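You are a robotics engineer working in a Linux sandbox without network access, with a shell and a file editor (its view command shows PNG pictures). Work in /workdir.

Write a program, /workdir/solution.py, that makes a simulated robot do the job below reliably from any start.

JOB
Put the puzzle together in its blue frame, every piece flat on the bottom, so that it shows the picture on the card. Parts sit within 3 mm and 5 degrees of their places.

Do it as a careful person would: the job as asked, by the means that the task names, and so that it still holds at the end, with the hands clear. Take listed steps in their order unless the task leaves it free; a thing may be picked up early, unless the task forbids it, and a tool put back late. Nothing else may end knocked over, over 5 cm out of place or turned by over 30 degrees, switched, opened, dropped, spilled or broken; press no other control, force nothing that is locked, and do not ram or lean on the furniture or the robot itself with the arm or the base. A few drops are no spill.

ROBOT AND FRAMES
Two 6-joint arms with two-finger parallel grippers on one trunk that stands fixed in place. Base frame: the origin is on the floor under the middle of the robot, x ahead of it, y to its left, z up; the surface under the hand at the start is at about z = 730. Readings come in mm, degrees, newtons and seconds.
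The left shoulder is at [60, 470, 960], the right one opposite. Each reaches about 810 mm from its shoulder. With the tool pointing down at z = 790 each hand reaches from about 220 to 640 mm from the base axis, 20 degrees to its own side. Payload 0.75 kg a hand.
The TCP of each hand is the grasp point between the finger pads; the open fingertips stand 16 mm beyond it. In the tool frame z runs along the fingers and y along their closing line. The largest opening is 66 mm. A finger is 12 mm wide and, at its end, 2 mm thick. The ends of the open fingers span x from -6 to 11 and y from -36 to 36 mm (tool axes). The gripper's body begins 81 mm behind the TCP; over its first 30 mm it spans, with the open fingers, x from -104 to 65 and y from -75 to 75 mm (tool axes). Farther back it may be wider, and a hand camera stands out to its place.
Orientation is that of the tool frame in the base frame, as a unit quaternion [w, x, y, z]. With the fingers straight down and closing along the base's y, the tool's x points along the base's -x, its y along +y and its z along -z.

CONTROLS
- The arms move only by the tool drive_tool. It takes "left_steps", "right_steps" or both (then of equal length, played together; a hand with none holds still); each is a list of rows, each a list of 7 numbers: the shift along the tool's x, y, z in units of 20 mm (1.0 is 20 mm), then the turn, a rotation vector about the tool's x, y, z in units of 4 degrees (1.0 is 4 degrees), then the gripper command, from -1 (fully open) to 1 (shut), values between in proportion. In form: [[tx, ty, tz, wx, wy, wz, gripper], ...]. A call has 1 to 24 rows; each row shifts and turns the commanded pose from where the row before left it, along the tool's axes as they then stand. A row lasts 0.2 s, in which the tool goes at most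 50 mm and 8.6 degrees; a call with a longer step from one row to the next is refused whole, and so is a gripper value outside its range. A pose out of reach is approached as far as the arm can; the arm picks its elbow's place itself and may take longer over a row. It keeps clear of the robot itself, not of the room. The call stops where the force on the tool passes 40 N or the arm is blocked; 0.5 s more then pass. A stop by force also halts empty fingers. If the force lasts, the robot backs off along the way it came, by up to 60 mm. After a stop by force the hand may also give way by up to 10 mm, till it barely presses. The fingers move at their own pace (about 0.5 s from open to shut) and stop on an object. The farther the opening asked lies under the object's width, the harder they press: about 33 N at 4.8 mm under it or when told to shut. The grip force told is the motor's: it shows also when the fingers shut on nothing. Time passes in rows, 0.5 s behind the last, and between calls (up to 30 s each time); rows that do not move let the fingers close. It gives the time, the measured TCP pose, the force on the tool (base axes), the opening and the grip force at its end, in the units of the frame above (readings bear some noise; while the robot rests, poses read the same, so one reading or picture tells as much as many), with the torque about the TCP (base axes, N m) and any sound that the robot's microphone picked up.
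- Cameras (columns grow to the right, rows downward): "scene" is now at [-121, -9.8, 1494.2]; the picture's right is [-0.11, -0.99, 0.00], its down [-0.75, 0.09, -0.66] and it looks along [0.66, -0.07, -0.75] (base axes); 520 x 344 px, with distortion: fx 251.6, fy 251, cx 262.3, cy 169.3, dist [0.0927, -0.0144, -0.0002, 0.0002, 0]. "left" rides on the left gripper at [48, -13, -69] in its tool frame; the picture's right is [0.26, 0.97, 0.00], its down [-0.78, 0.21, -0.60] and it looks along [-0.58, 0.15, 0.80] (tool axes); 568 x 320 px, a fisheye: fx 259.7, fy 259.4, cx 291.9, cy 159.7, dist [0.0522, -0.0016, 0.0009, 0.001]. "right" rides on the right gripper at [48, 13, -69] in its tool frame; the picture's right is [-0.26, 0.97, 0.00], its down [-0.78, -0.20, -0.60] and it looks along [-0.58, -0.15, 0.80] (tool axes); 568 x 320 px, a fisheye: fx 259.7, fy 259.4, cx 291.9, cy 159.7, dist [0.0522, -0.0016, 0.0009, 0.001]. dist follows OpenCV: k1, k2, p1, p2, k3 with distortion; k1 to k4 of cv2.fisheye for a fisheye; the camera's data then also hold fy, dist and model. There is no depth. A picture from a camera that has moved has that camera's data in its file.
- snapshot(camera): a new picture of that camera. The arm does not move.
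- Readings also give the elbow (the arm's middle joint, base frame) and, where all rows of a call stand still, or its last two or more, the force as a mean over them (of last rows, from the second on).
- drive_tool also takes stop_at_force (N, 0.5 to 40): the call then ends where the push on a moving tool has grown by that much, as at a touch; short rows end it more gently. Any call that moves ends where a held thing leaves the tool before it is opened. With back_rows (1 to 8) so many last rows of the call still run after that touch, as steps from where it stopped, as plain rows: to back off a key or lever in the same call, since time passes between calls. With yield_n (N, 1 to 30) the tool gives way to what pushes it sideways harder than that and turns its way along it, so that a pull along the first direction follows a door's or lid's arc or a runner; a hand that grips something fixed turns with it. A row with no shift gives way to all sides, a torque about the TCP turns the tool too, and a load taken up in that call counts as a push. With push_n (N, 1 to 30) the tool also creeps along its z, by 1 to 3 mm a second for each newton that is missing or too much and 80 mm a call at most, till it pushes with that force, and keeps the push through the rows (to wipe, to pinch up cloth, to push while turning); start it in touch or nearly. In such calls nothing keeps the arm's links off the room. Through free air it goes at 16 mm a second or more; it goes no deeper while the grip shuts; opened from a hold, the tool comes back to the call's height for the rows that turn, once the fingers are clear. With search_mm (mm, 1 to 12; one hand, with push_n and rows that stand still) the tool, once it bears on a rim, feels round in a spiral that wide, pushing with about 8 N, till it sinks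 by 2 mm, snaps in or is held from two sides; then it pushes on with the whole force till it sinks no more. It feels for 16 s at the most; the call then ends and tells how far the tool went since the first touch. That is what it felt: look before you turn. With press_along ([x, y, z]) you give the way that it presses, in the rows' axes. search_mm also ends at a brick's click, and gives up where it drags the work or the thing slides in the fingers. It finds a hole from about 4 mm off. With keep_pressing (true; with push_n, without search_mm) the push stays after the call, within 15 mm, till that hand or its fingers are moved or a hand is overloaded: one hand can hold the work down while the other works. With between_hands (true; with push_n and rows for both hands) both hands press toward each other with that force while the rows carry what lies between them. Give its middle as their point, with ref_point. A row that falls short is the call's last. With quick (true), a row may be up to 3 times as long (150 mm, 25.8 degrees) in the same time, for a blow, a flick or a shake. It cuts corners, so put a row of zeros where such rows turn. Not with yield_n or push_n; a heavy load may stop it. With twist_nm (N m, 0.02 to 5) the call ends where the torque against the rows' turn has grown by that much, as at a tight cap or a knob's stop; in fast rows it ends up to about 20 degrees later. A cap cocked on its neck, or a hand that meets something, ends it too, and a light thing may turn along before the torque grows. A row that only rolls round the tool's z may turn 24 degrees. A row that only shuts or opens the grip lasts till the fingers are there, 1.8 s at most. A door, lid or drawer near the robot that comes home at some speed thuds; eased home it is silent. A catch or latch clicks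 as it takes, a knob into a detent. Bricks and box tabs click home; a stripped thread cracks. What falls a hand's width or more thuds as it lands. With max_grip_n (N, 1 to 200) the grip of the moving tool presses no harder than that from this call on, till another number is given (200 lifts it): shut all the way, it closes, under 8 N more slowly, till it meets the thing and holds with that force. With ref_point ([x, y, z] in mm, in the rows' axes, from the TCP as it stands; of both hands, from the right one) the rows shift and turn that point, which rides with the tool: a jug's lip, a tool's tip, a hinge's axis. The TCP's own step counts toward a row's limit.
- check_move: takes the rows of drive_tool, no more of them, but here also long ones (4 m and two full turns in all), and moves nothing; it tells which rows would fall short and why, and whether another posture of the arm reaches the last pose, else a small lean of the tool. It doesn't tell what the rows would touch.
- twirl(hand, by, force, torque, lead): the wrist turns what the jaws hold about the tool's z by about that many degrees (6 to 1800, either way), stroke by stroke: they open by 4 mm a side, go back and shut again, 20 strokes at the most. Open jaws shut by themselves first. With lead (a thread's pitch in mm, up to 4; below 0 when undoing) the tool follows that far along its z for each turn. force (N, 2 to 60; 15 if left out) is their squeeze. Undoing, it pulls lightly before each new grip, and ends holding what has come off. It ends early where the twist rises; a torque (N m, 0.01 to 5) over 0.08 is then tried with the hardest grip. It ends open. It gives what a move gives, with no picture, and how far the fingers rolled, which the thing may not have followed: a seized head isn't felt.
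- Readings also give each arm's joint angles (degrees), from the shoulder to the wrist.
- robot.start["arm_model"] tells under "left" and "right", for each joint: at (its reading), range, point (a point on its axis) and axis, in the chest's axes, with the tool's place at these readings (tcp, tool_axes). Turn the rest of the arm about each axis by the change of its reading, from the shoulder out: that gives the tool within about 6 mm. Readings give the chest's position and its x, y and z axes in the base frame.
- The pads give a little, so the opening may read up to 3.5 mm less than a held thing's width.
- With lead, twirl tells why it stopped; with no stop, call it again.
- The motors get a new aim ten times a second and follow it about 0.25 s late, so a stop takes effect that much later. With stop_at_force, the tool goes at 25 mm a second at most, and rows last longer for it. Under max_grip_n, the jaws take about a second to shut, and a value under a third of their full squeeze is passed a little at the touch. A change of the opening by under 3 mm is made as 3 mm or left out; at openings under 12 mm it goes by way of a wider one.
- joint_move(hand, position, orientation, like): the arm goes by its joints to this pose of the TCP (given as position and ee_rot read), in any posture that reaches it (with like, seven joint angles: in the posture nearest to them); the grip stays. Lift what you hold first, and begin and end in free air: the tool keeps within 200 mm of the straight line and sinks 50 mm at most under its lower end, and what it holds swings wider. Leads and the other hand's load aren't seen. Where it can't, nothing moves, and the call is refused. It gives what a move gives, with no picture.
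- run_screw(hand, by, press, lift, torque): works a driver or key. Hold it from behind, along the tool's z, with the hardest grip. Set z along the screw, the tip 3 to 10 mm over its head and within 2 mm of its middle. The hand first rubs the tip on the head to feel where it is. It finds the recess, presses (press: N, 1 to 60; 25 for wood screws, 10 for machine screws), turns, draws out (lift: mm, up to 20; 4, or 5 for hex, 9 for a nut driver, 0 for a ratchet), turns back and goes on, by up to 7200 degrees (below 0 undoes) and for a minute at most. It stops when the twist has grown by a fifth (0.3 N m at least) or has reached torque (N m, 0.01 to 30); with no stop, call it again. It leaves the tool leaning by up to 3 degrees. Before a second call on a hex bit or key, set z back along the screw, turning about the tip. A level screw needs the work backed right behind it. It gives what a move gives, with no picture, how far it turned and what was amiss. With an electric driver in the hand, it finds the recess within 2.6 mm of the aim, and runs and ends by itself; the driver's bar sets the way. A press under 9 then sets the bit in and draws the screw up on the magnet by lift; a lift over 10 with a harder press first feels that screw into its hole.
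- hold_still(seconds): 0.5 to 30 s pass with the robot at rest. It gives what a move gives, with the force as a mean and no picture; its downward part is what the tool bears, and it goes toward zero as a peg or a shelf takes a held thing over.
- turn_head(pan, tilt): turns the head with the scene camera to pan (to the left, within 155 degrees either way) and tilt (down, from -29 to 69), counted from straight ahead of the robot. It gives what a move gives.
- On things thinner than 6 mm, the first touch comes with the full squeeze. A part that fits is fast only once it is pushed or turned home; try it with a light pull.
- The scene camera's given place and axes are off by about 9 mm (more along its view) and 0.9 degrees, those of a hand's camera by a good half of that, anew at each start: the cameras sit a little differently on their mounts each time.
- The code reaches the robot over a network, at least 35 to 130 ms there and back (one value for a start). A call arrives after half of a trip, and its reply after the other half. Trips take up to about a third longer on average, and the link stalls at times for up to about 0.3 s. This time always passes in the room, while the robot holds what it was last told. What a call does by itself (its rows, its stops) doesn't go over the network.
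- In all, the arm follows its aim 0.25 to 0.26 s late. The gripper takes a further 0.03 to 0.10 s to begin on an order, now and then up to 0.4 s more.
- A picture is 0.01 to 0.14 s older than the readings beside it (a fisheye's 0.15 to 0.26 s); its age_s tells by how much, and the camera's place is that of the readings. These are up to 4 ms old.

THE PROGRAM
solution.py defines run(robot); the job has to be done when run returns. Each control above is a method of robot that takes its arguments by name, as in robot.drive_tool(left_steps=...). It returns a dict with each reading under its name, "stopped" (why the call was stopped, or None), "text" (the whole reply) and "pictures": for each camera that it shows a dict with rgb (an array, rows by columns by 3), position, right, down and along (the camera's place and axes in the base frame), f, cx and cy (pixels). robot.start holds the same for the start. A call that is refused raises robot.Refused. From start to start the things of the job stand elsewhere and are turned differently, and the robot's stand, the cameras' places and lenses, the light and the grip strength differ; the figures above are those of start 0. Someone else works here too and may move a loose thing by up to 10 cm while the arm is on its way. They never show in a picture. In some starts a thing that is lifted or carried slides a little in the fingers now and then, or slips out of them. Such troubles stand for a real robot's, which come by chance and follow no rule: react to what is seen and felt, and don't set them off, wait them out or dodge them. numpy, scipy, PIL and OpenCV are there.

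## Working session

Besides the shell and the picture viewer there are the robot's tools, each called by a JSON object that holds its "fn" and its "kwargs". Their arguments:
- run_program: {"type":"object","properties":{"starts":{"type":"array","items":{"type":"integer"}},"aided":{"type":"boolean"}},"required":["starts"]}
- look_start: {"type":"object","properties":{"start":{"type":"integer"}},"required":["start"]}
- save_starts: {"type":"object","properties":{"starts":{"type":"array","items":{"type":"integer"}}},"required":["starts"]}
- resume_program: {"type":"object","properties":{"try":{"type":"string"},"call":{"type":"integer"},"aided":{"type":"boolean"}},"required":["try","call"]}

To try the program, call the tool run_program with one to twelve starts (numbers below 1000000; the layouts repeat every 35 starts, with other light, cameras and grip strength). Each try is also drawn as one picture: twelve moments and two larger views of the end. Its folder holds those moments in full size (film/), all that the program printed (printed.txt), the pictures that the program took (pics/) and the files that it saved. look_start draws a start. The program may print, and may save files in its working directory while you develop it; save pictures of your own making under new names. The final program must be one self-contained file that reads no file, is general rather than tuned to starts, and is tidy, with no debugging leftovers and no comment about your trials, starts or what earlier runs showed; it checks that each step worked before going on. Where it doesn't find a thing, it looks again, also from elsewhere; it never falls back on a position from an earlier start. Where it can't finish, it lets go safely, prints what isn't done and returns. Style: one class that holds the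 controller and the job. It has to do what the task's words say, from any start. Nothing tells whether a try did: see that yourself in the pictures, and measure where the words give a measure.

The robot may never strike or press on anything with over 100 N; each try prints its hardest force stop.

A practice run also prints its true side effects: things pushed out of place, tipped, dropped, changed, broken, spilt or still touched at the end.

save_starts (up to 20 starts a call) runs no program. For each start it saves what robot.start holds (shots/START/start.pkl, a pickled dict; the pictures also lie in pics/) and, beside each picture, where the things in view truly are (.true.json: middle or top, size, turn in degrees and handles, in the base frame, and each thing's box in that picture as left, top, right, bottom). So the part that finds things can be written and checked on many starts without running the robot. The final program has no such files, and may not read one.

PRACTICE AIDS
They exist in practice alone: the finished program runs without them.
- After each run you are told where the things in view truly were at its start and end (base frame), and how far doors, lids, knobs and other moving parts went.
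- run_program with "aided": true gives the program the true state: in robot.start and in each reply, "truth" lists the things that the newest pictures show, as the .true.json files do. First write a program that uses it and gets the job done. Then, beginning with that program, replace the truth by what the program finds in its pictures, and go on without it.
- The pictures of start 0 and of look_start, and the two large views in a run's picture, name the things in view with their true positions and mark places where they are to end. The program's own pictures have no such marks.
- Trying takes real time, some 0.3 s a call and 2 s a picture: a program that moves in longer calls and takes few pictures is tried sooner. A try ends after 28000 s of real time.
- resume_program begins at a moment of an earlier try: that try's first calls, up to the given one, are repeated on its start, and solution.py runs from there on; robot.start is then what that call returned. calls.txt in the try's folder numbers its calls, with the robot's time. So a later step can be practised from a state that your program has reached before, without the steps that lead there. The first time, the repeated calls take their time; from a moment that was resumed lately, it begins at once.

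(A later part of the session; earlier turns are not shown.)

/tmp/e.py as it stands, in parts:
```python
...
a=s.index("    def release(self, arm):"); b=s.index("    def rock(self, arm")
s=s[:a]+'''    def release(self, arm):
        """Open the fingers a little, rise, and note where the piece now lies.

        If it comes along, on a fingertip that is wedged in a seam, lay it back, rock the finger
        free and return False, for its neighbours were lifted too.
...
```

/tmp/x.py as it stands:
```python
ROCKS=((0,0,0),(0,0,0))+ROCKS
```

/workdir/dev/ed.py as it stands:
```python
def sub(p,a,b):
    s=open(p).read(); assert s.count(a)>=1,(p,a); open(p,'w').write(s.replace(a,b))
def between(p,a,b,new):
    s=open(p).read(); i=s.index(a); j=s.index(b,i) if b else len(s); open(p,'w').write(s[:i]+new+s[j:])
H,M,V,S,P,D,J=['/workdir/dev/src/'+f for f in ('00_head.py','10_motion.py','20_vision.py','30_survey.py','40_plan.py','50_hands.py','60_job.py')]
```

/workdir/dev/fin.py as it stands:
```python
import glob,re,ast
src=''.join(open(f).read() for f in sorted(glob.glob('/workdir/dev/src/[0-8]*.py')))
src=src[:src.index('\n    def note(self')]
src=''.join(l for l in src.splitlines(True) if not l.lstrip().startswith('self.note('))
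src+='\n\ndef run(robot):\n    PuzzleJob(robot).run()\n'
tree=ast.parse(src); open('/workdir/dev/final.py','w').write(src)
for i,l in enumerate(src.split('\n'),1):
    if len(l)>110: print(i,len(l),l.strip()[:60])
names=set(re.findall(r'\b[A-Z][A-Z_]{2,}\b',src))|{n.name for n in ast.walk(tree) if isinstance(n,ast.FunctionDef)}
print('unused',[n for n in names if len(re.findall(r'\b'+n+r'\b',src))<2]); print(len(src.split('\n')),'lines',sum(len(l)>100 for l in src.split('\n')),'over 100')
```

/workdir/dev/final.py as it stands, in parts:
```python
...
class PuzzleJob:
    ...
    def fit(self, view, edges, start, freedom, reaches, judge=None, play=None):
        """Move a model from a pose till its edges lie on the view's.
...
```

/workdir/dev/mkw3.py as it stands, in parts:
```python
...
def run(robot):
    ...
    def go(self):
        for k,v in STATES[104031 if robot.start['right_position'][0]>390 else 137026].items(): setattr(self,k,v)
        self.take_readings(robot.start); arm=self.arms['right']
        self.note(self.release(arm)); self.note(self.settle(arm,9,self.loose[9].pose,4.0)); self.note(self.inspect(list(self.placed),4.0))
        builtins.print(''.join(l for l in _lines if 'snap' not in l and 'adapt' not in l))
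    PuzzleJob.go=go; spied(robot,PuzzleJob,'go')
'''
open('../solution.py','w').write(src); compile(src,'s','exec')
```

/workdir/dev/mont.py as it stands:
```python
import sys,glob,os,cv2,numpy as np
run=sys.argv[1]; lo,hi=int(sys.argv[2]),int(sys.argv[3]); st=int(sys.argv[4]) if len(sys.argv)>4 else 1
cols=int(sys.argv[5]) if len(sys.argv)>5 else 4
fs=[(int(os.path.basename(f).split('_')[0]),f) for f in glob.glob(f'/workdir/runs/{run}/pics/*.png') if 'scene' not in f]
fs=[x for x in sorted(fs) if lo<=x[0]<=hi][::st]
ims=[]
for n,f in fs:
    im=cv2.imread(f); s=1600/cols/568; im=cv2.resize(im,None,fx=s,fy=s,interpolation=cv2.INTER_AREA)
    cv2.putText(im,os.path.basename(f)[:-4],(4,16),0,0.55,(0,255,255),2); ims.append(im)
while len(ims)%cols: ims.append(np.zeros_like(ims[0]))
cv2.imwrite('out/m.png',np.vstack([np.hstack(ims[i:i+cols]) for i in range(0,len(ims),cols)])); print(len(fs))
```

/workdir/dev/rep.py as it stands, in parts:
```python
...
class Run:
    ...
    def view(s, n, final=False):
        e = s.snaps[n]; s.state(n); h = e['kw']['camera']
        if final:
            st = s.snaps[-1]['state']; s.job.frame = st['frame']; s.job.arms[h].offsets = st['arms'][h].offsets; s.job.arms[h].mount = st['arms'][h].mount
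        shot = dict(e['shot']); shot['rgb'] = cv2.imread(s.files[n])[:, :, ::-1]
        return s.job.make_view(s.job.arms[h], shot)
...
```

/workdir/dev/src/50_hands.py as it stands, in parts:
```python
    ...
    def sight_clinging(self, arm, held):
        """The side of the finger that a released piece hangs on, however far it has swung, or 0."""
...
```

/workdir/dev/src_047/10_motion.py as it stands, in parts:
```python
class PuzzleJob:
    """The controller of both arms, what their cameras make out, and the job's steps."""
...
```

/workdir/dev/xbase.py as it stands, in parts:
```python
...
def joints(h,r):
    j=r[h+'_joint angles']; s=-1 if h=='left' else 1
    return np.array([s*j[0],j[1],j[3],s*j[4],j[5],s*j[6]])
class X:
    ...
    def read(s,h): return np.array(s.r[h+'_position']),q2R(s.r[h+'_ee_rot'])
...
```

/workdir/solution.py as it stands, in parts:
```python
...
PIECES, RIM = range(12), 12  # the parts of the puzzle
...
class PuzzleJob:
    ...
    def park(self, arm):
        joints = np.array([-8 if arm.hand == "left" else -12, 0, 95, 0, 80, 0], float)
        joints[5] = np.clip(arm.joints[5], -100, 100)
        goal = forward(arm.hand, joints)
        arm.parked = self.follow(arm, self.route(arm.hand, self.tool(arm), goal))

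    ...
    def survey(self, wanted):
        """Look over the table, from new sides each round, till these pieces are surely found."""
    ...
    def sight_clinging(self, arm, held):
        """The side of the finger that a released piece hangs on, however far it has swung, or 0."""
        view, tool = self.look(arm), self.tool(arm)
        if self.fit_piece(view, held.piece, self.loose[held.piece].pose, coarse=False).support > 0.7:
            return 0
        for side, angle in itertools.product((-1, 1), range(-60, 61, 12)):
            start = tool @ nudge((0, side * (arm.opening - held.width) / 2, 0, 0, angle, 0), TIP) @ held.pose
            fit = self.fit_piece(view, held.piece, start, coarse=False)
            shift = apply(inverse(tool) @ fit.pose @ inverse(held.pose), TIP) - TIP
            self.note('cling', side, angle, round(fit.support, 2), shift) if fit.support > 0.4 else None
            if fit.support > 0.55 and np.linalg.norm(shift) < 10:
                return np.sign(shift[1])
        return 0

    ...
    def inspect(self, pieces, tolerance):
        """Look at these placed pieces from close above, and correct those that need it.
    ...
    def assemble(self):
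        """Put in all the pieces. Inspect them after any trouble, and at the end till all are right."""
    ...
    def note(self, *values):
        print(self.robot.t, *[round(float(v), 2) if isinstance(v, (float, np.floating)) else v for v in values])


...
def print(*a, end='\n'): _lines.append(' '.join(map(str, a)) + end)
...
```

```bash
cd /workdir/runs; grep -v -E "snap|adapt" 051_start137026/notes.txt | head -20; cd ../dev; python mont.py 049_start137026 0 400 1 3
```

```text
116.0 cling -1 -48 0.91 [-1.06 -4.54  3.1 ]
116.0 WEDGED -1.0
122.4 False
122.4 frame [-1.13  0.65 -0.25  0.06  0.14  0.32] 0.83 283
122.4 SEAT 9 [-0.15 -4.63  0.19 -0.42  0.29  1.44] 0.98 0.51
122.4 PRESS 9
122.4 STROKE None
126.8 frame [-1.06  0.62  0.4   0.25 -0.21  0.22] 0.93 346
130.9 SHOVE [ 4.65 -0.09] [ 4.3  -0.47] 761.13
132.3 SHOVE [ 4.65 -0.09] [ 2.45 -1.61] 761.04
133.8 SHOVE [ 4.65 -0.09] [ 2.32 -1.82] 761.05
135.2 SHOVE [ 4.65 -0.09] [ 1.99 -1.94] 761.06
139.4 frame [-0.01 -0.14  0.2   0.01  0.01  0.  ] 0.97 558
139.4 SEAT 9 [-0.08 -4.25 -0.12 -0.25  0.79  1.44] 0.97 0.35
139.4 PRESS 9
139.4 STROKE None
142.6 frame [-1.28  0.4   0.28  0.24 -0.31  0.22] 0.93 333
146.5 SHOVE [ 4.31 -0.04] [4.22 0.22] 761.13
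147.9 SHOVE [ 4.31 -0.04] [ 1.42 -2.49] 761.0
149.3 SHOVE [ 4.31 -0.04] [ 1.77 -0.92] 761.21
6
```

View /workdir/dev/out/m.png

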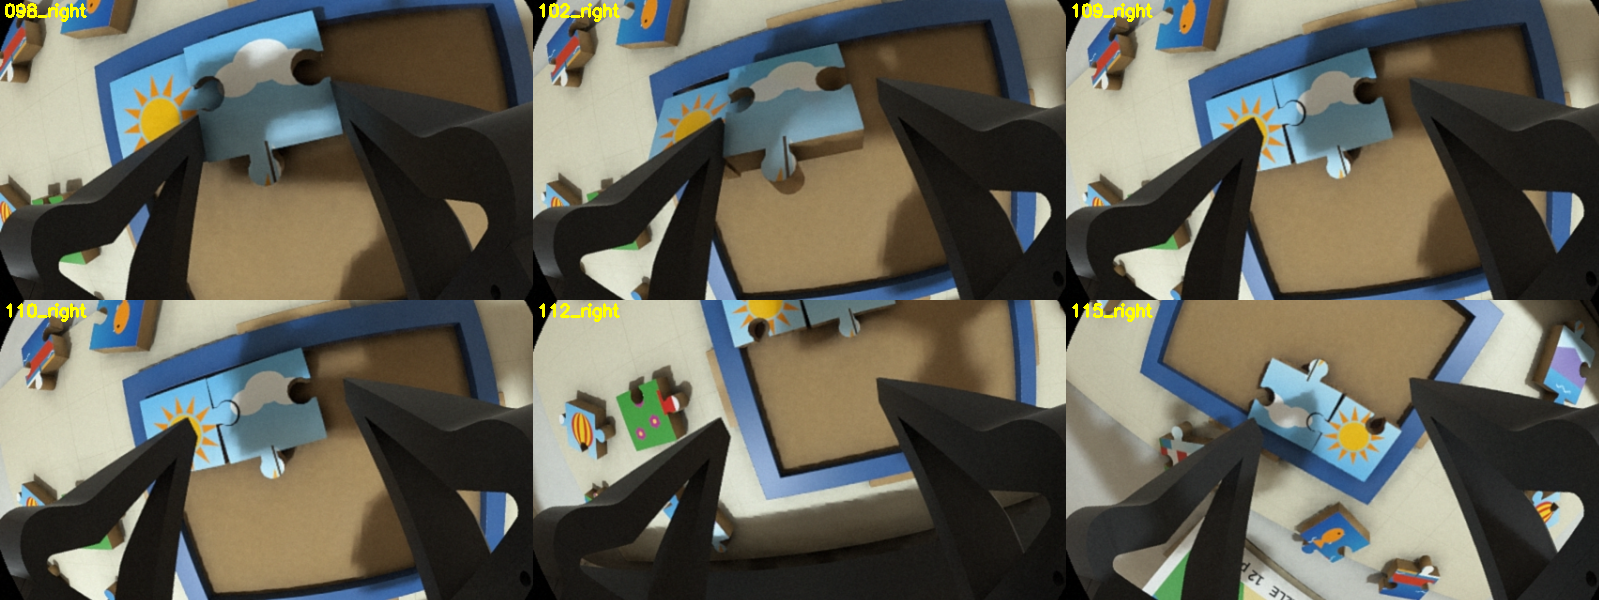

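```bash
cd /workdir/dev; python mkw3.py /tmp/x.py; python - <<'E'
s=open('../solution.py').read()
s=s.replace("self.note(self.inspect(list(self.placed),4.0))\n        builtins.print(''.join(l for l in _lines if 'snap' not in l and 'adapt' not in l))","self.note(self.inspect(list(self.placed),4.0)); self.arms['left'].aim=self.arms['left'].joints.copy(); self.survey(PIECES); self.assemble(); [self.park(a) for a in self.arms.values()]")
open('../solution.py','w').write(s)
E
tail -8 ../solution.py | cut -c1-300
```

```text
def run(robot):
    if not robot.start.get('pictures') or 'left' not in robot.start['pictures']: robot.start['pictures']=SHOTS
    def go(self):
        for k,v in STATES[104031 if robot.start['right_position'][0]>390 else 137026].items(): setattr(self,k,v)
        self.take_readings(robot.start); arm=self.arms['right']
        self.note(self.release(arm)); self.note(self.settle(arm,9,self.loose[9].pose,4.0)); self.note(self.inspect(list(self.placed),4.0)); self.arms['left'].aim=self.arms['left'].joints.copy(); self.survey(PIECES); self.assemble(); [self.park(a) for a in self.arms.values()]
    PuzzleJob.go=go; spied(robot,PuzzleJob,'go')
```

{"fn": "resume_program", "kwargs": {"try": "047_start137026", "call": 81}}

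```text
start 137026: the program ran to its end; ended at 897 s after 669 calls; force stops 0; side effects: none; picture: runs/052_start137026/film.png
truly, at the start (base frame, mm): puzzle piece middle [476.0, -12.0, 747.0], turned -20.0 degrees; puzzle piece middle [225.0, 70.0, 747.0], turned 104.0 degrees; puzzle piece middle [481.0, -268.0, 747.0], turned -6.0 degrees; puzzle piece middle [482.0, 94.0, 747.0], turned 102.0 degrees; puzzle piece middle [476.0, -466.0, 747.0], turned -97.0 degrees; puzzle piece middle [217.0, -477.0, 747.0], turned 84.0 degrees; puzzle piece middle [245.0, 208.0, 747.0], turned -35.0 degrees; puzzle piece middle [293.0, -577.0, 738.0], turned -74.0 degrees; puzzle piece middle [343.0, 162.0, 747.0], turned -123.0 degrees; puzzle piece middle [330.0, 63.0, 747.0], turned 179.0 degrees; puzzle piece middle [476.0, -168.0, 747.0], turned 24.0 degrees; puzzle piece middle [363.0, -329.0, 747.0], turned 63.0 degrees; puzzle frame middle [330.0, -125.0, 745.0], turned -90.0 degrees; cream project board middle [330.0, -125.0, 737.0], turned -90.0 degrees
truly, at the end (base frame, mm): puzzle piece middle [280.0, -54.0, 752.0], turned -90.0 degrees; puzzle piece middle [330.0, -47.0, 752.0], turned -90.0 degrees; puzzle piece middle [381.0, -54.0, 752.0], turned -89.0 degrees; puzzle piece middle [287.0, -98.0, 752.0], turned -90.0 degrees; puzzle piece middle [330.0, -97.0, 752.0], turned -90.0 degrees; puzzle piece middle [375.0, -97.0, 752.0], turned -90.0 degrees; puzzle piece middle [280.0, -149.0, 752.0], turned -90.0 degrees; puzzle piece middle [331.0, -149.0, 752.0], turned -90.0 degrees; puzzle piece middle [382.0, -148.0, 752.0], turned -90.0 degrees; puzzle piece middle [287.0, -198.0, 752.0], turned -90.0 degrees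; puzzle piece middle [331.0, -191.0, 752.0], turned -89.0 degrees; puzzle piece middle [375.0, -198.0, 752.0], turned -90.0 degrees
placed 12 cpu 53 sim 897.2 calls 669
```

```bash
cd /workdir/dev; cat > w4.py <<'E'
exec(open('rep.py').read())
from multiprocessing import Pool
def one(d):
    N=[]; PuzzleJob.note=lambda s,*a: N.append(a) if a[0]=='cling' else None
    R=Run(d.split('/')[-1]); out=[]
    for n in range(1,len(R.snaps)):
        h=R.snaps[n]['kw']['camera']; held=R.snaps[n-1]['state']['arms'][h].held
        if held and not R.snaps[n]['state']['arms'][h].held and held.piece in R.snaps[n]['state']['loose'] and R.snaps[n]['state']['loose'][held.piece].doubt==9.0:
            v=R.view(n); R.job.look=lambda a:v; N.clear(); t=time.process_time()
            s=R.job.sight_clinging(v.arm,held); near=[a[3] for a in N if np.linalg.norm(a[4])<10]
            out.append((d[-14:],n,s,round(time.process_time()-t,2),max(near,default=0)))
    return out
ds=sorted(d[:-8] for d in glob.glob('../runs/0[234]*/log.pkl') if d.split('/')[2][:3] in ('046','029','028','027','026','025'))
with Pool(4) as p: O=sum(p.map(one,ds),[])
print(len(ds),len(O),'searched',sum(o[3]>0.15 for o in O),'max t',max(o[3] for o in O)); print([o for o in O if o[2] or o[4]>0.4])
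E
python w4.py
```

```text
multiprocessing.pool.RemoteTraceback: 
"""
Traceback (most recent call last):
  File "/workdir/dev/w4.py", line 9, in one
    v=R.view(n); R.job.look=lambda a:v; N.clear(); t=time.process_time()
  File "<string>", line 19, in view
IndexError: list index out of range
"""

The above exception was the direct cause of the following exception:

Traceback (most recent call last):
  File "/workdir/dev/w4.py", line 14, in <module>
    with Pool(4) as p: O=sum(p.map(one,ds),[])
                             ~~~~~^^^^^^^^
IndexError: list index out of range
```

```bash
cd /workdir/dev; sed -i 's/    for n in range(1,len(R.snaps)):/    for n in range(1,len(R.snaps) if len(R.files)==len(R.snaps) else 0):/' w4.py; python w4.py; df -h /workdir | tail -1
```

```text
23 128 searched 31 max t 0.54
[('46_start120034', 144, 0, 0.46, np.float64(0.41)), ('46_start122032', 146, 0, 0.43, np.float64(0.46)), ('46_start123013', 127, 0, 0.4, np.float64(0.47)), ('46_start123013', 192, 0, 0.43, np.float64(0.42)), ('46_start123013', 241, 0, 0.37, np.float64(0.41)), ('46_start126027', 232, 0, 0.39, np.float64(0.42)), ('46_start127008', 131, 0, 0.44, np.float64(0.42)), ('46_start127008', 249, 0, 0.36, np.float64(0.41))]
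/dev/vda        252G  7.3G   74G   9% /
```

```bash
cd /workdir/dev; cat > /tmp/e.py <<'E'
from ed import *
sub(D,"if fit.support > 0.55 and np.linalg.norm(shift) < 10:","if fit.support > 0.65 and np.linalg.norm(shift) < 10:")
E
python < /tmp/e.py; python fin.py; diff final_047.py final.py; cp final.py ../solution.py; cp final.py final_053.py; cp -r src src_053; python -m py_compile ../solution.py && echo ok
```

```text
unused ['BORDER_CONSTANT', '__init__', 'INTER_LINEAR']
1903 lines 106 over 100
1585,1587c1585,1586
<         held, arm.held = arm.held, None
<         rest = self.tool(arm) @ held.pose
<         self.loose[held.piece] = SimpleNamespace(pose=rest, quality=0.0, doubt=9.0)
---
>         held, arm.held, tool = arm.held, None, self.tool(arm)
>         self.loose[held.piece] = SimpleNamespace(pose=tool @ held.pose, quality=0.0, doubt=9.0)
1591c1590
<             side, hold = self.sight_clinging(arm, held)
---
>             side = self.sight_clinging(arm, held)
1594,1595c1593
<             self.rock(arm, rest @ inverse(hold) @ pose((0, -3 * side, 0)),
<                       TIP + (0, side * arm.opening / 2, 0), np.array(swing))
---
>             self.rock(arm, tool @ pose((0, -7 * side, 0)), TIP + (0, side * arm.opening / 2, 0), swing)
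1600c1598
<         """The side of the finger that a released piece clings to, or 0, and its pose in the hand."""
---
>         """The side of the finger that a released piece hangs on, however far it has swung, or 0."""
1602,1603c1600,1603
<         for side in (-1, 1):
<             start = tool @ pose((0, side * (arm.opening - held.width) / 2, 0)) @ held.pose
---
>         if self.fit_piece(view, held.piece, self.loose[held.piece].pose, coarse=False).support > 0.7:
>             return 0
>         for side, angle in itertools.product((-1, 1), range(-60, 61, 12)):
>             start = tool @ nudge((0, side * (arm.opening - held.width) / 2, 0, 0, angle, 0), TIP) @ held.pose
1605,1608c1605,1608
<             shift = change_of(inverse(start) @ fit.pose, self.models[held.piece].centre)[:3]
<             if fit.support > 0.6 and np.linalg.norm(shift) < 8:
<                 return side, inverse(tool) @ fit.pose
<         return 0, None
---
>             shift = apply(inverse(tool) @ fit.pose @ inverse(held.pose), TIP) - TIP
>             if fit.support > 0.65 and np.linalg.norm(shift) < 10:
>                 return np.sign(shift[1])
>         return 0
1613c1613
<             goal = tool @ nudge((0, 0, 0, *share * swing), pivot)
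---
>             goal = tool @ nudge(share * np.r_[0, 0, 0, swing], pivot)
ok
```

{"fn": "run_program", "kwargs": {"starts": [140004,141020,142001,143017,144033,145014,146030,147011,148027,149008,150024,151005]}}

```text
start 140004: the program ran to its end; ended at 545 s after 475 calls; force stops 0; side effects: none; picture: runs/053_start140004/film.png
truly, at the start (base frame, mm): puzzle piece middle [232.0, 36.0, 747.0], turned 6.0 degrees; puzzle piece middle [490.0, -178.0, 747.0], turned -36.0 degrees; puzzle piece middle [411.0, -491.0, 747.0], turned 118.0 degrees; puzzle piece middle [471.0, -76.0, 747.0], turned -31.0 degrees; puzzle piece middle [394.0, -626.0, 747.0], turned 142.0 degrees; puzzle piece middle [223.0, -647.0, 747.0], turned -148.0 degrees; puzzle piece middle [309.0, 174.0, 738.0], turned 29.0 degrees; puzzle piece middle [516.0, -612.0, 744.0], turned -92.0 degrees; puzzle piece middle [460.0, 34.0, 747.0], turned 37.0 degrees; puzzle piece middle [319.0, -30.0, 747.0], turned -61.0 degrees; puzzle piece middle [485.0, -376.0, 747.0], turned 8.0 degrees; puzzle piece middle [211.0, -541.0, 747.0], turned -27.0 degrees; puzzle frame middle [330.0, -275.0, 745.0], turned -90.0 degrees; cream project board middle [330.0, -275.0, 737.0], turned -90.0 degrees; harbour picture card middle [660.0, -257.0, 841.0], turned -99.0 degrees
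truly, at the end (base frame, mm): puzzle piece middle [280.0, -205.0, 752.0], turned -90.0 degrees; puzzle piece middle [330.0, -198.0, 752.0], turned -90.0 degrees; puzzle piece middle [381.0, -205.0, 752.0], turned -90.0 degrees; puzzle piece middle [286.0, -248.0, 752.0], turned -90.0 degrees; puzzle piece middle [330.0, -248.0, 752.0], turned -90.0 degrees; puzzle piece middle [374.0, -249.0, 752.0], turned -90.0 degrees; puzzle piece middle [279.0, -299.0, 752.0], turned -90.0 degrees; puzzle piece middle [330.0, -299.0, 752.0], turned -90.0 degrees; puzzle piece middle [381.0, -300.0, 752.0], turned -90.0 degrees; puzzle piece middle [286.0, -348.0, 752.0], turned -90.0 degrees; puzzle piece middle [330.0, -342.0, 752.0], turned -91.0 degrees; puzzle piece middle [374.0, -350.0, 752.0], turned -91.0 degrees; puzzle frame middle [330.0, -275.0, 745.0], turned -90.0 degrees; cream project board middle [330.0, -275.0, 737.0], turned -90.0 degrees; harbour picture card middle [660.0, -257.0, 841.0], turned -99.0 degrees
The puzzle is complete.

start 141020: the program ran to its end; ended at 796 s after 675 calls; force stops 0; side effects: none; picture: runs/053_start141020/film.png
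truly, at the start (base frame, mm): puzzle piece middle [382.0, 186.0, 747.0], turned 6.0 degrees; puzzle piece middle [375.0, 70.0, 747.0], turned 104.0 degrees; puzzle piece middle [476.0, -332.0, 747.0], turned 43.0 degrees; puzzle piece middle [603.0, 282.0, 738.0], turned -121.0 degrees; puzzle piece middle [634.0, -451.0, 747.0], turned -27.0 degrees; puzzle piece middle [392.0, -529.0, 738.0], turned -146.0 degrees; puzzle piece middle [448.0, 272.0, 743.0], turned 101.0 degrees; puzzle piece middle [494.0, -504.0, 745.0], turned -176.0 degrees; puzzle piece middle [566.0, 182.0, 747.0], turned 26.0 degrees; puzzle piece middle [539.0, 83.0, 747.0], turned -44.0 degrees; puzzle piece middle [630.0, -262.0, 747.0], turned -15.0 degrees; puzzle piece middle [382.0, -321.0, 747.0], turned 79.0 degrees; puzzle frame middle [480.0, -125.0, 745.0], turned -90.0 degrees; cream project board middle [480.0, -125.0, 737.0], turned -90.0 degrees
truly, at the end (base frame, mm): puzzle piece middle [432.0, -53.0, 752.0], turned -90.0 degrees; puzzle piece middle [482.0, -47.0, 752.0], turned -90.0 degrees; puzzle piece middle [533.0, -53.0, 752.0], turned -90.0 degrees; puzzle piece middle [438.0, -97.0, 752.0], turned -90.0 degrees; puzzle piece middle [482.0, -97.0, 752.0], turned -90.0 degrees; puzzle piece middle [526.0, -97.0, 752.0], turned -90.0 degrees; puzzle piece middle [431.0, -148.0, 752.0], turned -90.0 degrees; puzzle piece middle [482.0, -148.0, 752.0], turned -91.0 degrees; puzzle piece middle [532.0, -148.0, 752.0], turned -90.0 degrees; puzzle piece middle [438.0, -197.0, 752.0], turned -92.0 degrees; puzzle piece middle [482.0, -192.0, 752.0], turned -90.0 degrees; puzzle piece middle [526.0, -198.0, 752.0], turned -90.0 degrees
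The puzzle is complete.

start 142001: the program ran to its end; ended at 742 s after 617 calls; force stops 0; side effects: none; picture: runs/053_start142001/film.png
truly, at the start (base frame, mm): puzzle piece middle [282.0, 136.0, 747.0], turned 6.0 degrees; puzzle piece middle [275.0, 20.0, 747.0], turned 104.0 degrees; puzzle piece middle [404.0, -337.0, 747.0], turned 9.0 degrees; puzzle piece middle [419.0, 227.0, 738.0], turned 95.0 degrees; puzzle piece middle [519.0, -500.0, 747.0], turned 24.0 degrees; puzzle piece middle [321.0, -577.0, 738.0], turned -98.0 degrees; puzzle piece middle [391.0, 69.0, 747.0], turned -120.0 degrees; puzzle piece middle [413.0, -515.0, 747.0], turned -153.0 degrees; puzzle piece middle [531.0, 172.0, 747.0], turned 0.0 degrees; puzzle piece middle [492.0, -6.0, 747.0], turned -88.0 degrees; puzzle piece middle [496.0, -348.0, 747.0], turned 96.0 degrees; puzzle piece middle [290.0, -376.0, 747.0], turned 34.0 degrees; puzzle frame middle [380.0, -175.0, 745.0], turned -90.0 degrees; cream project board middle [380.0, -175.0, 737.0], turned -90.0 degrees
truly, at the end (base frame, mm): puzzle piece middle [330.0, -104.0, 752.0], turned -90.0 degrees; puzzle piece middle [381.0, -97.0, 752.0], turned -90.0 degrees; puzzle piece middle [432.0, -104.0, 752.0], turned -90.0 degrees; puzzle piece middle [337.0, -148.0, 752.0], turned -90.0 degrees; puzzle piece middle [381.0, -148.0, 752.0], turned -90.0 degrees; puzzle piece middle [425.0, -148.0, 752.0], turned -90.0 degrees; puzzle piece middle [330.0, -198.0, 752.0], turned -90.0 degrees; puzzle piece middle [381.0, -198.0, 752.0], turned -90.0 degrees; puzzle piece middle [432.0, -199.0, 752.0], turned -90.0 degrees; puzzle piece middle [337.0, -248.0, 752.0], turned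 -89.0 degrees; puzzle piece middle [380.0, -241.0, 752.0], turned -91.0 degrees; puzzle piece middle [425.0, -248.0, 752.0], turned -91.0 degrees
The puzzle is complete.

start 143017: the program ran to its end; ended at 719 s after 600 calls; force stops 0; side effects: none; picture: runs/053_start143017/film.png
truly, at the start (base frame, mm): puzzle piece middle [320.0, 182.0, 747.0], turned 159.0 degrees; puzzle piece middle [325.0, 20.0, 747.0], turned 104.0 degrees; puzzle piece middle [580.0, -163.0, 747.0], turned -150.0 degrees; puzzle piece middle [621.0, 187.0, 743.0], turned -36.0 degrees; puzzle piece middle [573.0, -502.0, 747.0], turned 29.0 degrees; puzzle piece middle [325.0, -556.0, 745.0], turned -134.0 degrees; puzzle piece middle [430.0, 135.0, 747.0], turned -11.0 degrees; puzzle piece middle [430.0, -485.0, 747.0], turned 99.0 degrees; puzzle piece middle [541.0, 98.0, 747.0], turned 161.0 degrees; puzzle piece middle [429.0, 227.0, 738.0], turned 2.0 degrees; puzzle piece middle [457.0, -400.0, 747.0], turned -82.0 degrees; puzzle piece middle [386.0, -359.0, 747.0], turned 180.0 degrees; puzzle frame middle [430.0, -175.0, 745.0], turned -90.0 degrees; cream project board middle [430.0, -175.0, 737.0], turned -90.0 degrees
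truly, at the end (base frame, mm): puzzle piece middle [380.0, -104.0, 752.0], turned -90.0 degrees; puzzle piece middle [430.0, -97.0, 752.0], turned -90.0 degrees; puzzle piece middle [481.0, -104.0, 752.0], turned -90.0 degrees; puzzle piece middle [387.0, -147.0, 752.0], turned -90.0 degrees; puzzle piece middle [430.0, -147.0, 752.0], turned -90.0 degrees; puzzle piece middle [475.0, -148.0, 752.0], turned -90.0 degrees; puzzle piece middle [380.0, -198.0, 752.0], turned -90.0 degrees; puzzle piece middle [431.0, -198.0, 752.0], turned -90.0 degrees; puzzle piece middle [482.0, -199.0, 752.0], turned -90.0 degrees; puzzle piece middle [387.0, -248.0, 752.0], turned -91.0 degrees; puzzle piece middle [431.0, -241.0, 752.0], turned -90.0 degrees; puzzle piece middle [475.0, -248.0, 752.0], turned -91.0 degrees
The puzzle is complete.

start 144033: the program ran to its end; ended at 753 s after 610 calls; force stops 0; side effects: none; picture: runs/053_start144033/film.png
truly, at the start (base frame, mm): puzzle piece middle [269.0, 192.0, 747.0], turned 78.0 degrees; puzzle piece middle [275.0, 20.0, 747.0], turned 104.0 degrees; puzzle piece middle [397.0, -387.0, 747.0], turned -27.0 degrees; puzzle piece middle [534.0, -11.0, 747.0], turned 82.0 degrees; puzzle piece middle [552.0, -553.0, 745.0], turned 68.0 degrees; puzzle piece middle [275.0, -522.0, 747.0], turned -120.0 degrees; puzzle piece middle [467.0, 173.0, 747.0], turned -42.0 degrees; puzzle piece middle [399.0, -565.0, 744.0], turned 0.0 degrees; puzzle piece middle [581.0, 72.0, 743.0], turned -5.0 degrees; puzzle piece middle [347.0, 141.0, 747.0], turned -98.0 degrees; puzzle piece middle [494.0, -344.0, 747.0], turned 9.0 degrees; puzzle piece middle [307.0, -372.0, 747.0], turned -78.0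 degrees; puzzle frame middle [380.0, -175.0, 745.0], turned -90.0 degrees; cream project board middle [380.0, -175.0, 737.0], turned -90.0 degrees
truly, at the end (base frame, mm): puzzle piece middle [330.0, -105.0, 752.0], turned -89.0 degrees; puzzle piece middle [380.0, -98.0, 752.0], turned -90.0 degrees; puzzle piece middle [431.0, -105.0, 752.0], turned -89.0 degrees; puzzle piece middle [337.0, -149.0, 752.0], turned -90.0 degrees; puzzle piece middle [381.0, -149.0, 752.0], turned -89.0 degrees; puzzle piece middle [425.0, -148.0, 752.0], turned -90.0 degrees; puzzle piece middle [331.0, -200.0, 752.0], turned -89.0 degrees; puzzle piece middle [381.0, -199.0, 752.0], turned -90.0 degrees; puzzle piece middle [432.0, -199.0, 752.0], turned -90.0 degrees; puzzle piece middle [338.0, -249.0, 752.0], turned -90.0 degrees; puzzle piece middle [382.0, -242.0, 752.0], turned -90.0 degrees; puzzle piece middle [426.0, -249.0, 752.0], turned -90.0 degrees; harbour picture card middle [683.0, -279.0, 841.0], turned -85.0 degrees
The puzzle is complete.

start 145014: the program ran to its end; ended at 646 s after 549 calls; force stops 0; side effects: none; picture: runs/053_start145014/film.png
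truly, at the start (base frame, mm): puzzle piece middle [325.0, 65.0, 747.0], turned 142.0 degrees; puzzle piece middle [325.0, -30.0, 747.0], turned 104.0 degrees; puzzle piece middle [444.0, -400.0, 747.0], turned -148.0 degrees; puzzle piece middle [537.0, -49.0, 747.0], turned -57.0 degrees; puzzle piece middle [398.0, -670.0, 738.0], turned 149.0 degrees; puzzle piece middle [304.0, -582.0, 747.0], turned -180.0 degrees; puzzle piece middle [505.0, 210.0, 738.0], turned -165.0 degrees; puzzle piece middle [549.0, -676.0, 738.0], turned -85.0 degrees; puzzle piece middle [628.0, 80.0, 743.0], turned -15.0 degrees; puzzle piece middle [426.0, 53.0, 747.0], turned -117.0 degrees; puzzle piece middle [597.0, -481.0, 747.0], turned -68.0 degrees; puzzle piece middle [371.0, -486.0, 747.0], turned 90.0 degrees; puzzle frame middle [430.0, -225.0, 745.0], turned -90.0 degrees; cream project board middle [430.0, -225.0, 737.0], turned -90.0 degrees
truly, at the end (base frame, mm): puzzle piece middle [379.0, -155.0, 752.0], turned -90.0 degrees; puzzle piece middle [430.0, -148.0, 752.0], turned -90.0 degrees; puzzle piece middle [481.0, -155.0, 752.0], turned -90.0 degrees; puzzle piece middle [386.0, -199.0, 752.0], turned -90.0 degrees; puzzle piece middle [430.0, -199.0, 752.0], turned -90.0 degrees; puzzle piece middle [474.0, -199.0, 752.0], turned -90.0 degrees; puzzle piece middle [380.0, -249.0, 752.0], turned -90.0 degrees; puzzle piece middle [430.0, -250.0, 752.0], turned -90.0 degrees; puzzle piece middle [481.0, -250.0, 752.0], turned -90.0 degrees; puzzle piece middle [386.0, -299.0, 752.0], turned -89.0 degrees; puzzle piece middle [430.0, -292.0, 752.0], turned -90.0 degrees; puzzle piece middle [474.0, -299.0, 752.0], turned -90.0 degrees; puzzle frame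 middle [430.0, -225.0, 745.0], turned -90.0 degrees; cream project board middle [430.0, -225.0, 737.0], turned -90.0 degrees
The puzzle is complete.

start 146030: the program ran to its end; ended at 640 s after 618 calls; force stops 0; side effects: none; picture: runs/053_start146030/film.png
truly, at the start (base frame, mm): puzzle piece middle [282.0, 36.0, 747.0], turned 6.0 degrees; puzzle piece middle [272.0, -55.0, 747.0], turned -174.0 degrees; puzzle piece middle [434.0, -455.0, 747.0], turned 82.0 degrees; puzzle piece middle [400.0, -67.0, 747.0], turned 125.0 degrees; puzzle piece middle [534.0, -628.0, 747.0], turned 28.0 degrees; puzzle piece middle [294.0, -692.0, 738.0], turned -16.0 degrees; puzzle piece middle [407.0, 105.0, 745.0], turned 11.0 degrees; puzzle piece middle [327.0, -570.0, 747.0], turned -120.0 degrees; puzzle piece middle [559.0, 12.0, 745.0], turned 171.0 degrees; puzzle piece middle [514.0, 120.0, 743.0], turned 176.0 degrees; puzzle piece middle [532.0, -526.0, 747.0], turned 119.0 degrees; puzzle piece middle [355.0, -457.0, 747.0], turned -79.0 degrees; puzzle frame middle [380.0, -275.0, 745.0], turned -90.0 degrees; cream project board middle [380.0, -275.0, 737.0], turned -90.0 degrees; harbour picture card middle [723.0, -263.0, 841.0], turned -99.0 degrees
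truly, at the end (base frame, mm): puzzle piece middle [330.0, -204.0, 752.0], turned -90.0 degrees; puzzle piece middle [380.0, -198.0, 752.0], turned -90.0 degrees; puzzle piece middle [431.0, -205.0, 752.0], turned -90.0 degrees; puzzle piece middle [336.0, -248.0, 752.0], turned -90.0 degrees; puzzle piece middle [380.0, -248.0, 752.0], turned -90.0 degrees; puzzle piece middle [424.0, -248.0, 752.0], turned -90.0 degrees; puzzle piece middle [329.0, -299.0, 752.0], turned -91.0 degrees; puzzle piece middle [380.0, -299.0, 752.0], turned -91.0 degrees; puzzle piece middle [430.0, -299.0, 752.0], turned -90.0 degrees; puzzle piece middle [335.0, -348.0, 752.0], turned -90.0 degrees; puzzle piece middle [379.0, -342.0, 752.0], turned -91.0 degrees; puzzle piece middle [423.0, -349.0, 752.0], turned -91.0 degrees; puzzle frame middle [379.0, -275.0, 745.0], turned -90.0 degrees; cream project board middle [380.0, -275.0, 737.0], turned -90.0 degrees
The puzzle is complete.

start 147011: the program ran to its end; ended at 640 s after 581 calls; force stops 0; side effects: none; picture: runs/053_start147011/film.png
truly, at the start (base frame, mm): puzzle piece middle [279.0, 179.0, 747.0], turned -20.0 degrees; puzzle piece middle [278.0, 47.0, 747.0], turned 110.0 degrees; puzzle piece middle [387.0, -369.0, 747.0], turned 7.0 degrees; puzzle piece middle [516.0, 22.0, 747.0], turned -14.0 degrees; puzzle piece middle [471.0, -541.0, 747.0], turned 144.0 degrees; puzzle piece middle [349.0, -581.0, 742.0], turned -14.0 degrees; puzzle piece middle [414.0, 278.0, 738.0], turned -97.0 degrees; puzzle piece middle [309.0, -486.0, 747.0], turned -180.0 degrees; puzzle piece middle [495.0, 157.0, 747.0], turned -44.0 degrees; puzzle piece middle [380.0, 13.0, 747.0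], turned 179.0 degrees; puzzle piece middle [460.0, -390.0, 747.0], turned 88.0 degrees; puzzle piece middle [281.0, -371.0, 747.0], turned 79.0 degrees; puzzle frame middle [380.0, -175.0, 745.0], turned -90.0 degrees; cream project board middle [380.0, -175.0, 737.0], turned -90.0 degrees; harbour picture card middle [673.0, -289.0, 841.0], turned -84.0 degrees
truly, at the end (base frame, mm): puzzle piece middle [330.0, -104.0, 752.0], turned -90.0 degrees; puzzle piece middle [381.0, -97.0, 752.0], turned -90.0 degrees; puzzle piece middle [432.0, -104.0, 752.0], turned -90.0 degrees; puzzle piece middle [337.0, -147.0, 752.0], turned -90.0 degrees; puzzle piece middle [381.0, -148.0, 752.0], turned -90.0 degrees; puzzle piece middle [425.0, -148.0, 752.0], turned -90.0 degrees; puzzle piece middle [330.0, -198.0, 752.0], turned -90.0 degrees; puzzle piece middle [381.0, -199.0, 752.0], turned -91.0 degrees; puzzle piece middle [432.0, -199.0, 752.0], turned -90.0 degrees; puzzle piece middle [337.0, -248.0, 752.0], turned -91.0 degrees; puzzle piece middle [381.0, -242.0, 752.0], turned -90.0 degrees; puzzle piece middle [425.0, -249.0, 752.0], turned -91.0 degrees; harbour picture card middle [673.0, -289.0, 841.0], turned -84.0 degrees
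The puzzle is complete.

start 148027: the program ran to its end; ended at 619 s after 531 calls; force stops 0; side effects: none; picture: runs/053_start148027/film.png
truly, at the start (base frame, mm): puzzle piece middle [331.0, 212.0, 747.0], turned -24.0 degrees; puzzle piece middle [574.0, 5.0, 747.0], turned 18.0 degrees; puzzle piece middle [437.0, -269.0, 747.0], turned 7.0 degrees; puzzle piece middle [463.0, 113.0, 747.0], turned 20.0 degrees; puzzle piece middle [580.0, -510.0, 738.0], turned -170.0 degrees; puzzle piece middle [325.0, -392.0, 747.0], turned 1.0 degrees; puzzle piece middle [439.0, 325.0, 743.0], turned 102.0 degrees; puzzle piece middle [436.0, -419.0, 747.0], turned 124.0 degrees; puzzle piece middle [622.0, 268.0, 744.0], turned 1.0 degrees; puzzle piece middle [513.0, 221.0, 747.0], turned 47.0 degrees; puzzle piece middle [552.0, -277.0, 747.0], turned -45.0 degrees; puzzle piece middle [345.0, -300.0, 747.0], turned -163.0 degrees; puzzle frame middle [430.0, -75.0, 745.0], turned -90.0 degrees; cream project board middle [430.0, -75.0, 737.0], turned -90.0 degrees
truly, at the end (base frame, mm): puzzle piece middle [380.0, -4.0, 752.0], turned -90.0 degrees; puzzle piece middle [431.0, 2.0, 752.0], turned -90.0 degrees; puzzle piece middle [482.0, -5.0, 752.0], turned -90.0 degrees; puzzle piece middle [387.0, -48.0, 752.0], turned -90.0 degrees; puzzle piece middle [431.0, -48.0, 752.0], turned -90.0 degrees; puzzle piece middle [475.0, -48.0, 752.0], turned -90.0 degrees; puzzle piece middle [380.0, -100.0, 752.0], turned -91.0 degrees; puzzle piece middle [431.0, -100.0, 752.0], turned -90.0 degrees; puzzle piece middle [482.0, -99.0, 752.0], turned -90.0 degrees; puzzle piece middle [387.0, -149.0, 752.0], turned -90.0 degrees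; puzzle piece middle [431.0, -142.0, 752.0], turned -90.0 degrees; puzzle piece middle [475.0, -149.0, 752.0], turned -90.0 degrees; box of coloured card middle [295.0, -880.0, 769.0], turned 180.0 degrees
The puzzle is complete.

start 149008: the program ran to its end; ended at 629 s after 565 calls; force stops 0; side effects: none; picture: runs/053_start149008/film.png
truly, at the start (base frame, mm): puzzle piece middle [267.0, 271.0, 747.0], turned -125.0 degrees; puzzle piece middle [532.0, 15.0, 747.0], turned -57.0 degrees; puzzle piece middle [379.0, -282.0, 747.0], turned 121.0 degrees; puzzle piece middle [538.0, 138.0, 747.0], turned 12.0 degrees; puzzle piece middle [560.0, -377.0, 745.0], turned -19.0 degrees; puzzle piece middle [280.0, -455.0, 745.0], turned 149.0 degrees; puzzle piece middle [385.0, 207.0, 747.0], turned -109.0 degrees; puzzle piece middle [384.0, -459.0, 745.0], turned -4.0 degrees; puzzle piece middle [373.0, 357.0, 738.0], turned -7.0 degrees; puzzle piece middle [342.0, 116.0, 747.0], turned 96.0 degrees; puzzle piece middle [519.0, -261.0, 747.0], turned 8.0 degrees; puzzle piece middle [300.0, -286.0, 747.0], turned 8.0 degrees; puzzle frame middle [380.0, -75.0, 745.0], turned -90.0 degrees; cream project board middle [380.0, -75.0, 737.0], turned -90.0 degrees
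truly, at the end (base frame, mm): puzzle piece middle [330.0, -5.0, 752.0], turned -90.0 degrees; puzzle piece middle [381.0, 2.0, 752.0], turned -91.0 degrees; puzzle piece middle [432.0, -6.0, 752.0], turned -90.0 degrees; puzzle piece middle [337.0, -49.0, 752.0], turned -90.0 degrees; puzzle piece middle [381.0, -49.0, 752.0], turned -90.0 degrees; puzzle piece middle [425.0, -49.0, 752.0], turned -90.0 degrees; puzzle piece middle [330.0, -100.0, 752.0], turned -90.0 degrees; puzzle piece middle [381.0, -100.0, 752.0], turned -90.0 degrees; puzzle piece middle [432.0, -100.0, 752.0], turned -90.0 degrees; puzzle piece middle [337.0, -149.0, 752.0], turned -90.0 degrees; puzzle piece middle [381.0, -142.0, 752.0], turned -91.0 degrees; puzzle piece middle [425.0, -150.0, 752.0], turned -91.0 degrees
The puzzle is complete.

start 150024: the program ran to its end; ended at 642 s after 544 calls; force stops 0; side effects: none; picture: runs/053_start150024/film.png
truly, at the start (base frame, mm): puzzle piece middle [283.0, 156.0, 747.0], turned 29.0 degrees; puzzle piece middle [275.0, 70.0, 747.0], turned 104.0 degrees; puzzle piece middle [405.0, -291.0, 747.0], turned -97.0 degrees; puzzle piece middle [408.0, 172.0, 747.0], turned 75.0 degrees; puzzle piece middle [507.0, -501.0, 746.0], turned 28.0 degrees; puzzle piece middle [275.0, -442.0, 747.0], turned 1.0 degrees; puzzle piece middle [464.0, 284.0, 738.0], turned -54.0 degrees; puzzle piece middle [357.0, -468.0, 747.0], turned -16.0 degrees; puzzle piece middle [537.0, 47.0, 747.0], turned -63.0 degrees; puzzle piece middle [285.0, 262.0, 744.0], turned -79.0 degrees; puzzle piece middle [511.0, -297.0, 747.0], turned 153.0 degrees; puzzle piece middle [535.0, -163.0, 747.0], turned 53.0 degrees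; puzzle frame middle [380.0, -125.0, 745.0], turned -90.0 degrees; cream project board middle [380.0, -125.0, 737.0], turned -90.0 degrees
truly, at the end (base frame, mm): puzzle piece middle [330.0, -54.0, 752.0], turned -90.0 degrees; puzzle piece middle [380.0, -47.0, 752.0], turned -90.0 degrees; puzzle piece middle [431.0, -54.0, 752.0], turned -90.0 degrees; puzzle piece middle [337.0, -98.0, 752.0], turned -90.0 degrees; puzzle piece middle [380.0, -97.0, 752.0], turned -90.0 degrees; puzzle piece middle [425.0, -98.0, 752.0], turned -90.0 degrees; puzzle piece middle [330.0, -149.0, 752.0], turned -90.0 degrees; puzzle piece middle [381.0, -149.0, 752.0], turned -90.0 degrees; puzzle piece middle [431.0, -149.0, 752.0], turned -90.0 degrees; puzzle piece middle [336.0, -198.0, 752.0], turned -90.0 degrees; puzzle piece middle [381.0, -191.0, 752.0], turned -90.0 degrees; puzzle piece middle [424.0, -198.0, 752.0], turned -91.0 degrees
The puzzle is complete.

start 151005: the program ran to its end; ended at 710 s after 557 calls; force stops 0; side effects: none; picture: runs/053_start151005/film.png
truly, at the start (base frame, mm): puzzle piece middle [332.0, 86.0, 747.0], turned 6.0 degrees; puzzle piece middle [325.0, -30.0, 747.0], turned 104.0 degrees; puzzle piece middle [466.0, -421.0, 747.0], turned 37.0 degrees; puzzle piece middle [568.0, -19.0, 747.0], turned -105.0 degrees; puzzle piece middle [579.0, -591.0, 747.0], turned 154.0 degrees; puzzle piece middle [318.0, -611.0, 744.0], turned 147.0 degrees; puzzle piece middle [458.0, 206.0, 738.0], turned 34.0 degrees; puzzle piece middle [452.0, -685.0, 738.0], turned 113.0 degrees; puzzle piece middle [531.0, 106.0, 747.0], turned -101.0 degrees; puzzle piece middle [453.0, -46.0, 747.0],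 turned 27.0 degrees; puzzle piece middle [559.0, -477.0, 747.0], turned -127.0 degrees; puzzle piece middle [361.0, -451.0, 747.0], turned -29.0 degrees; puzzle frame middle [430.0, -225.0, 745.0], turned -90.0 degrees; cream project board middle [430.0, -225.0, 737.0], turned -90.0 degrees
truly, at the end (base frame, mm): puzzle piece middle [380.0, -154.0, 752.0], turned -90.0 degrees; puzzle piece middle [431.0, -148.0, 752.0], turned -90.0 degrees; puzzle piece middle [482.0, -154.0, 752.0], turned -90.0 degrees; puzzle piece middle [387.0, -198.0, 752.0], turned -90.0 degrees; puzzle piece middle [431.0, -198.0, 752.0], turned -90.0 degrees; puzzle piece middle [475.0, -198.0, 752.0], turned -90.0 degrees; puzzle piece middle [380.0, -249.0, 752.0], turned -91.0 degrees; puzzle piece middle [430.0, -249.0, 752.0], turned -90.0 degrees; puzzle piece middle [482.0, -249.0, 752.0], turned -90.0 degrees; puzzle piece middle [386.0, -298.0, 752.0], turned -90.0 degrees; puzzle piece middle [430.0, -292.0, 752.0], turned -90.0 degrees; puzzle piece middle [475.0, -299.0, 752.0], turned -91.0 degrees; puzzle frame middle [430.0, -225.0, 745.0], turned -90.0 degrees; cream project board middle [430.0, -225.0, 737.0], turned -90.0 degrees
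The puzzle is complete.
```

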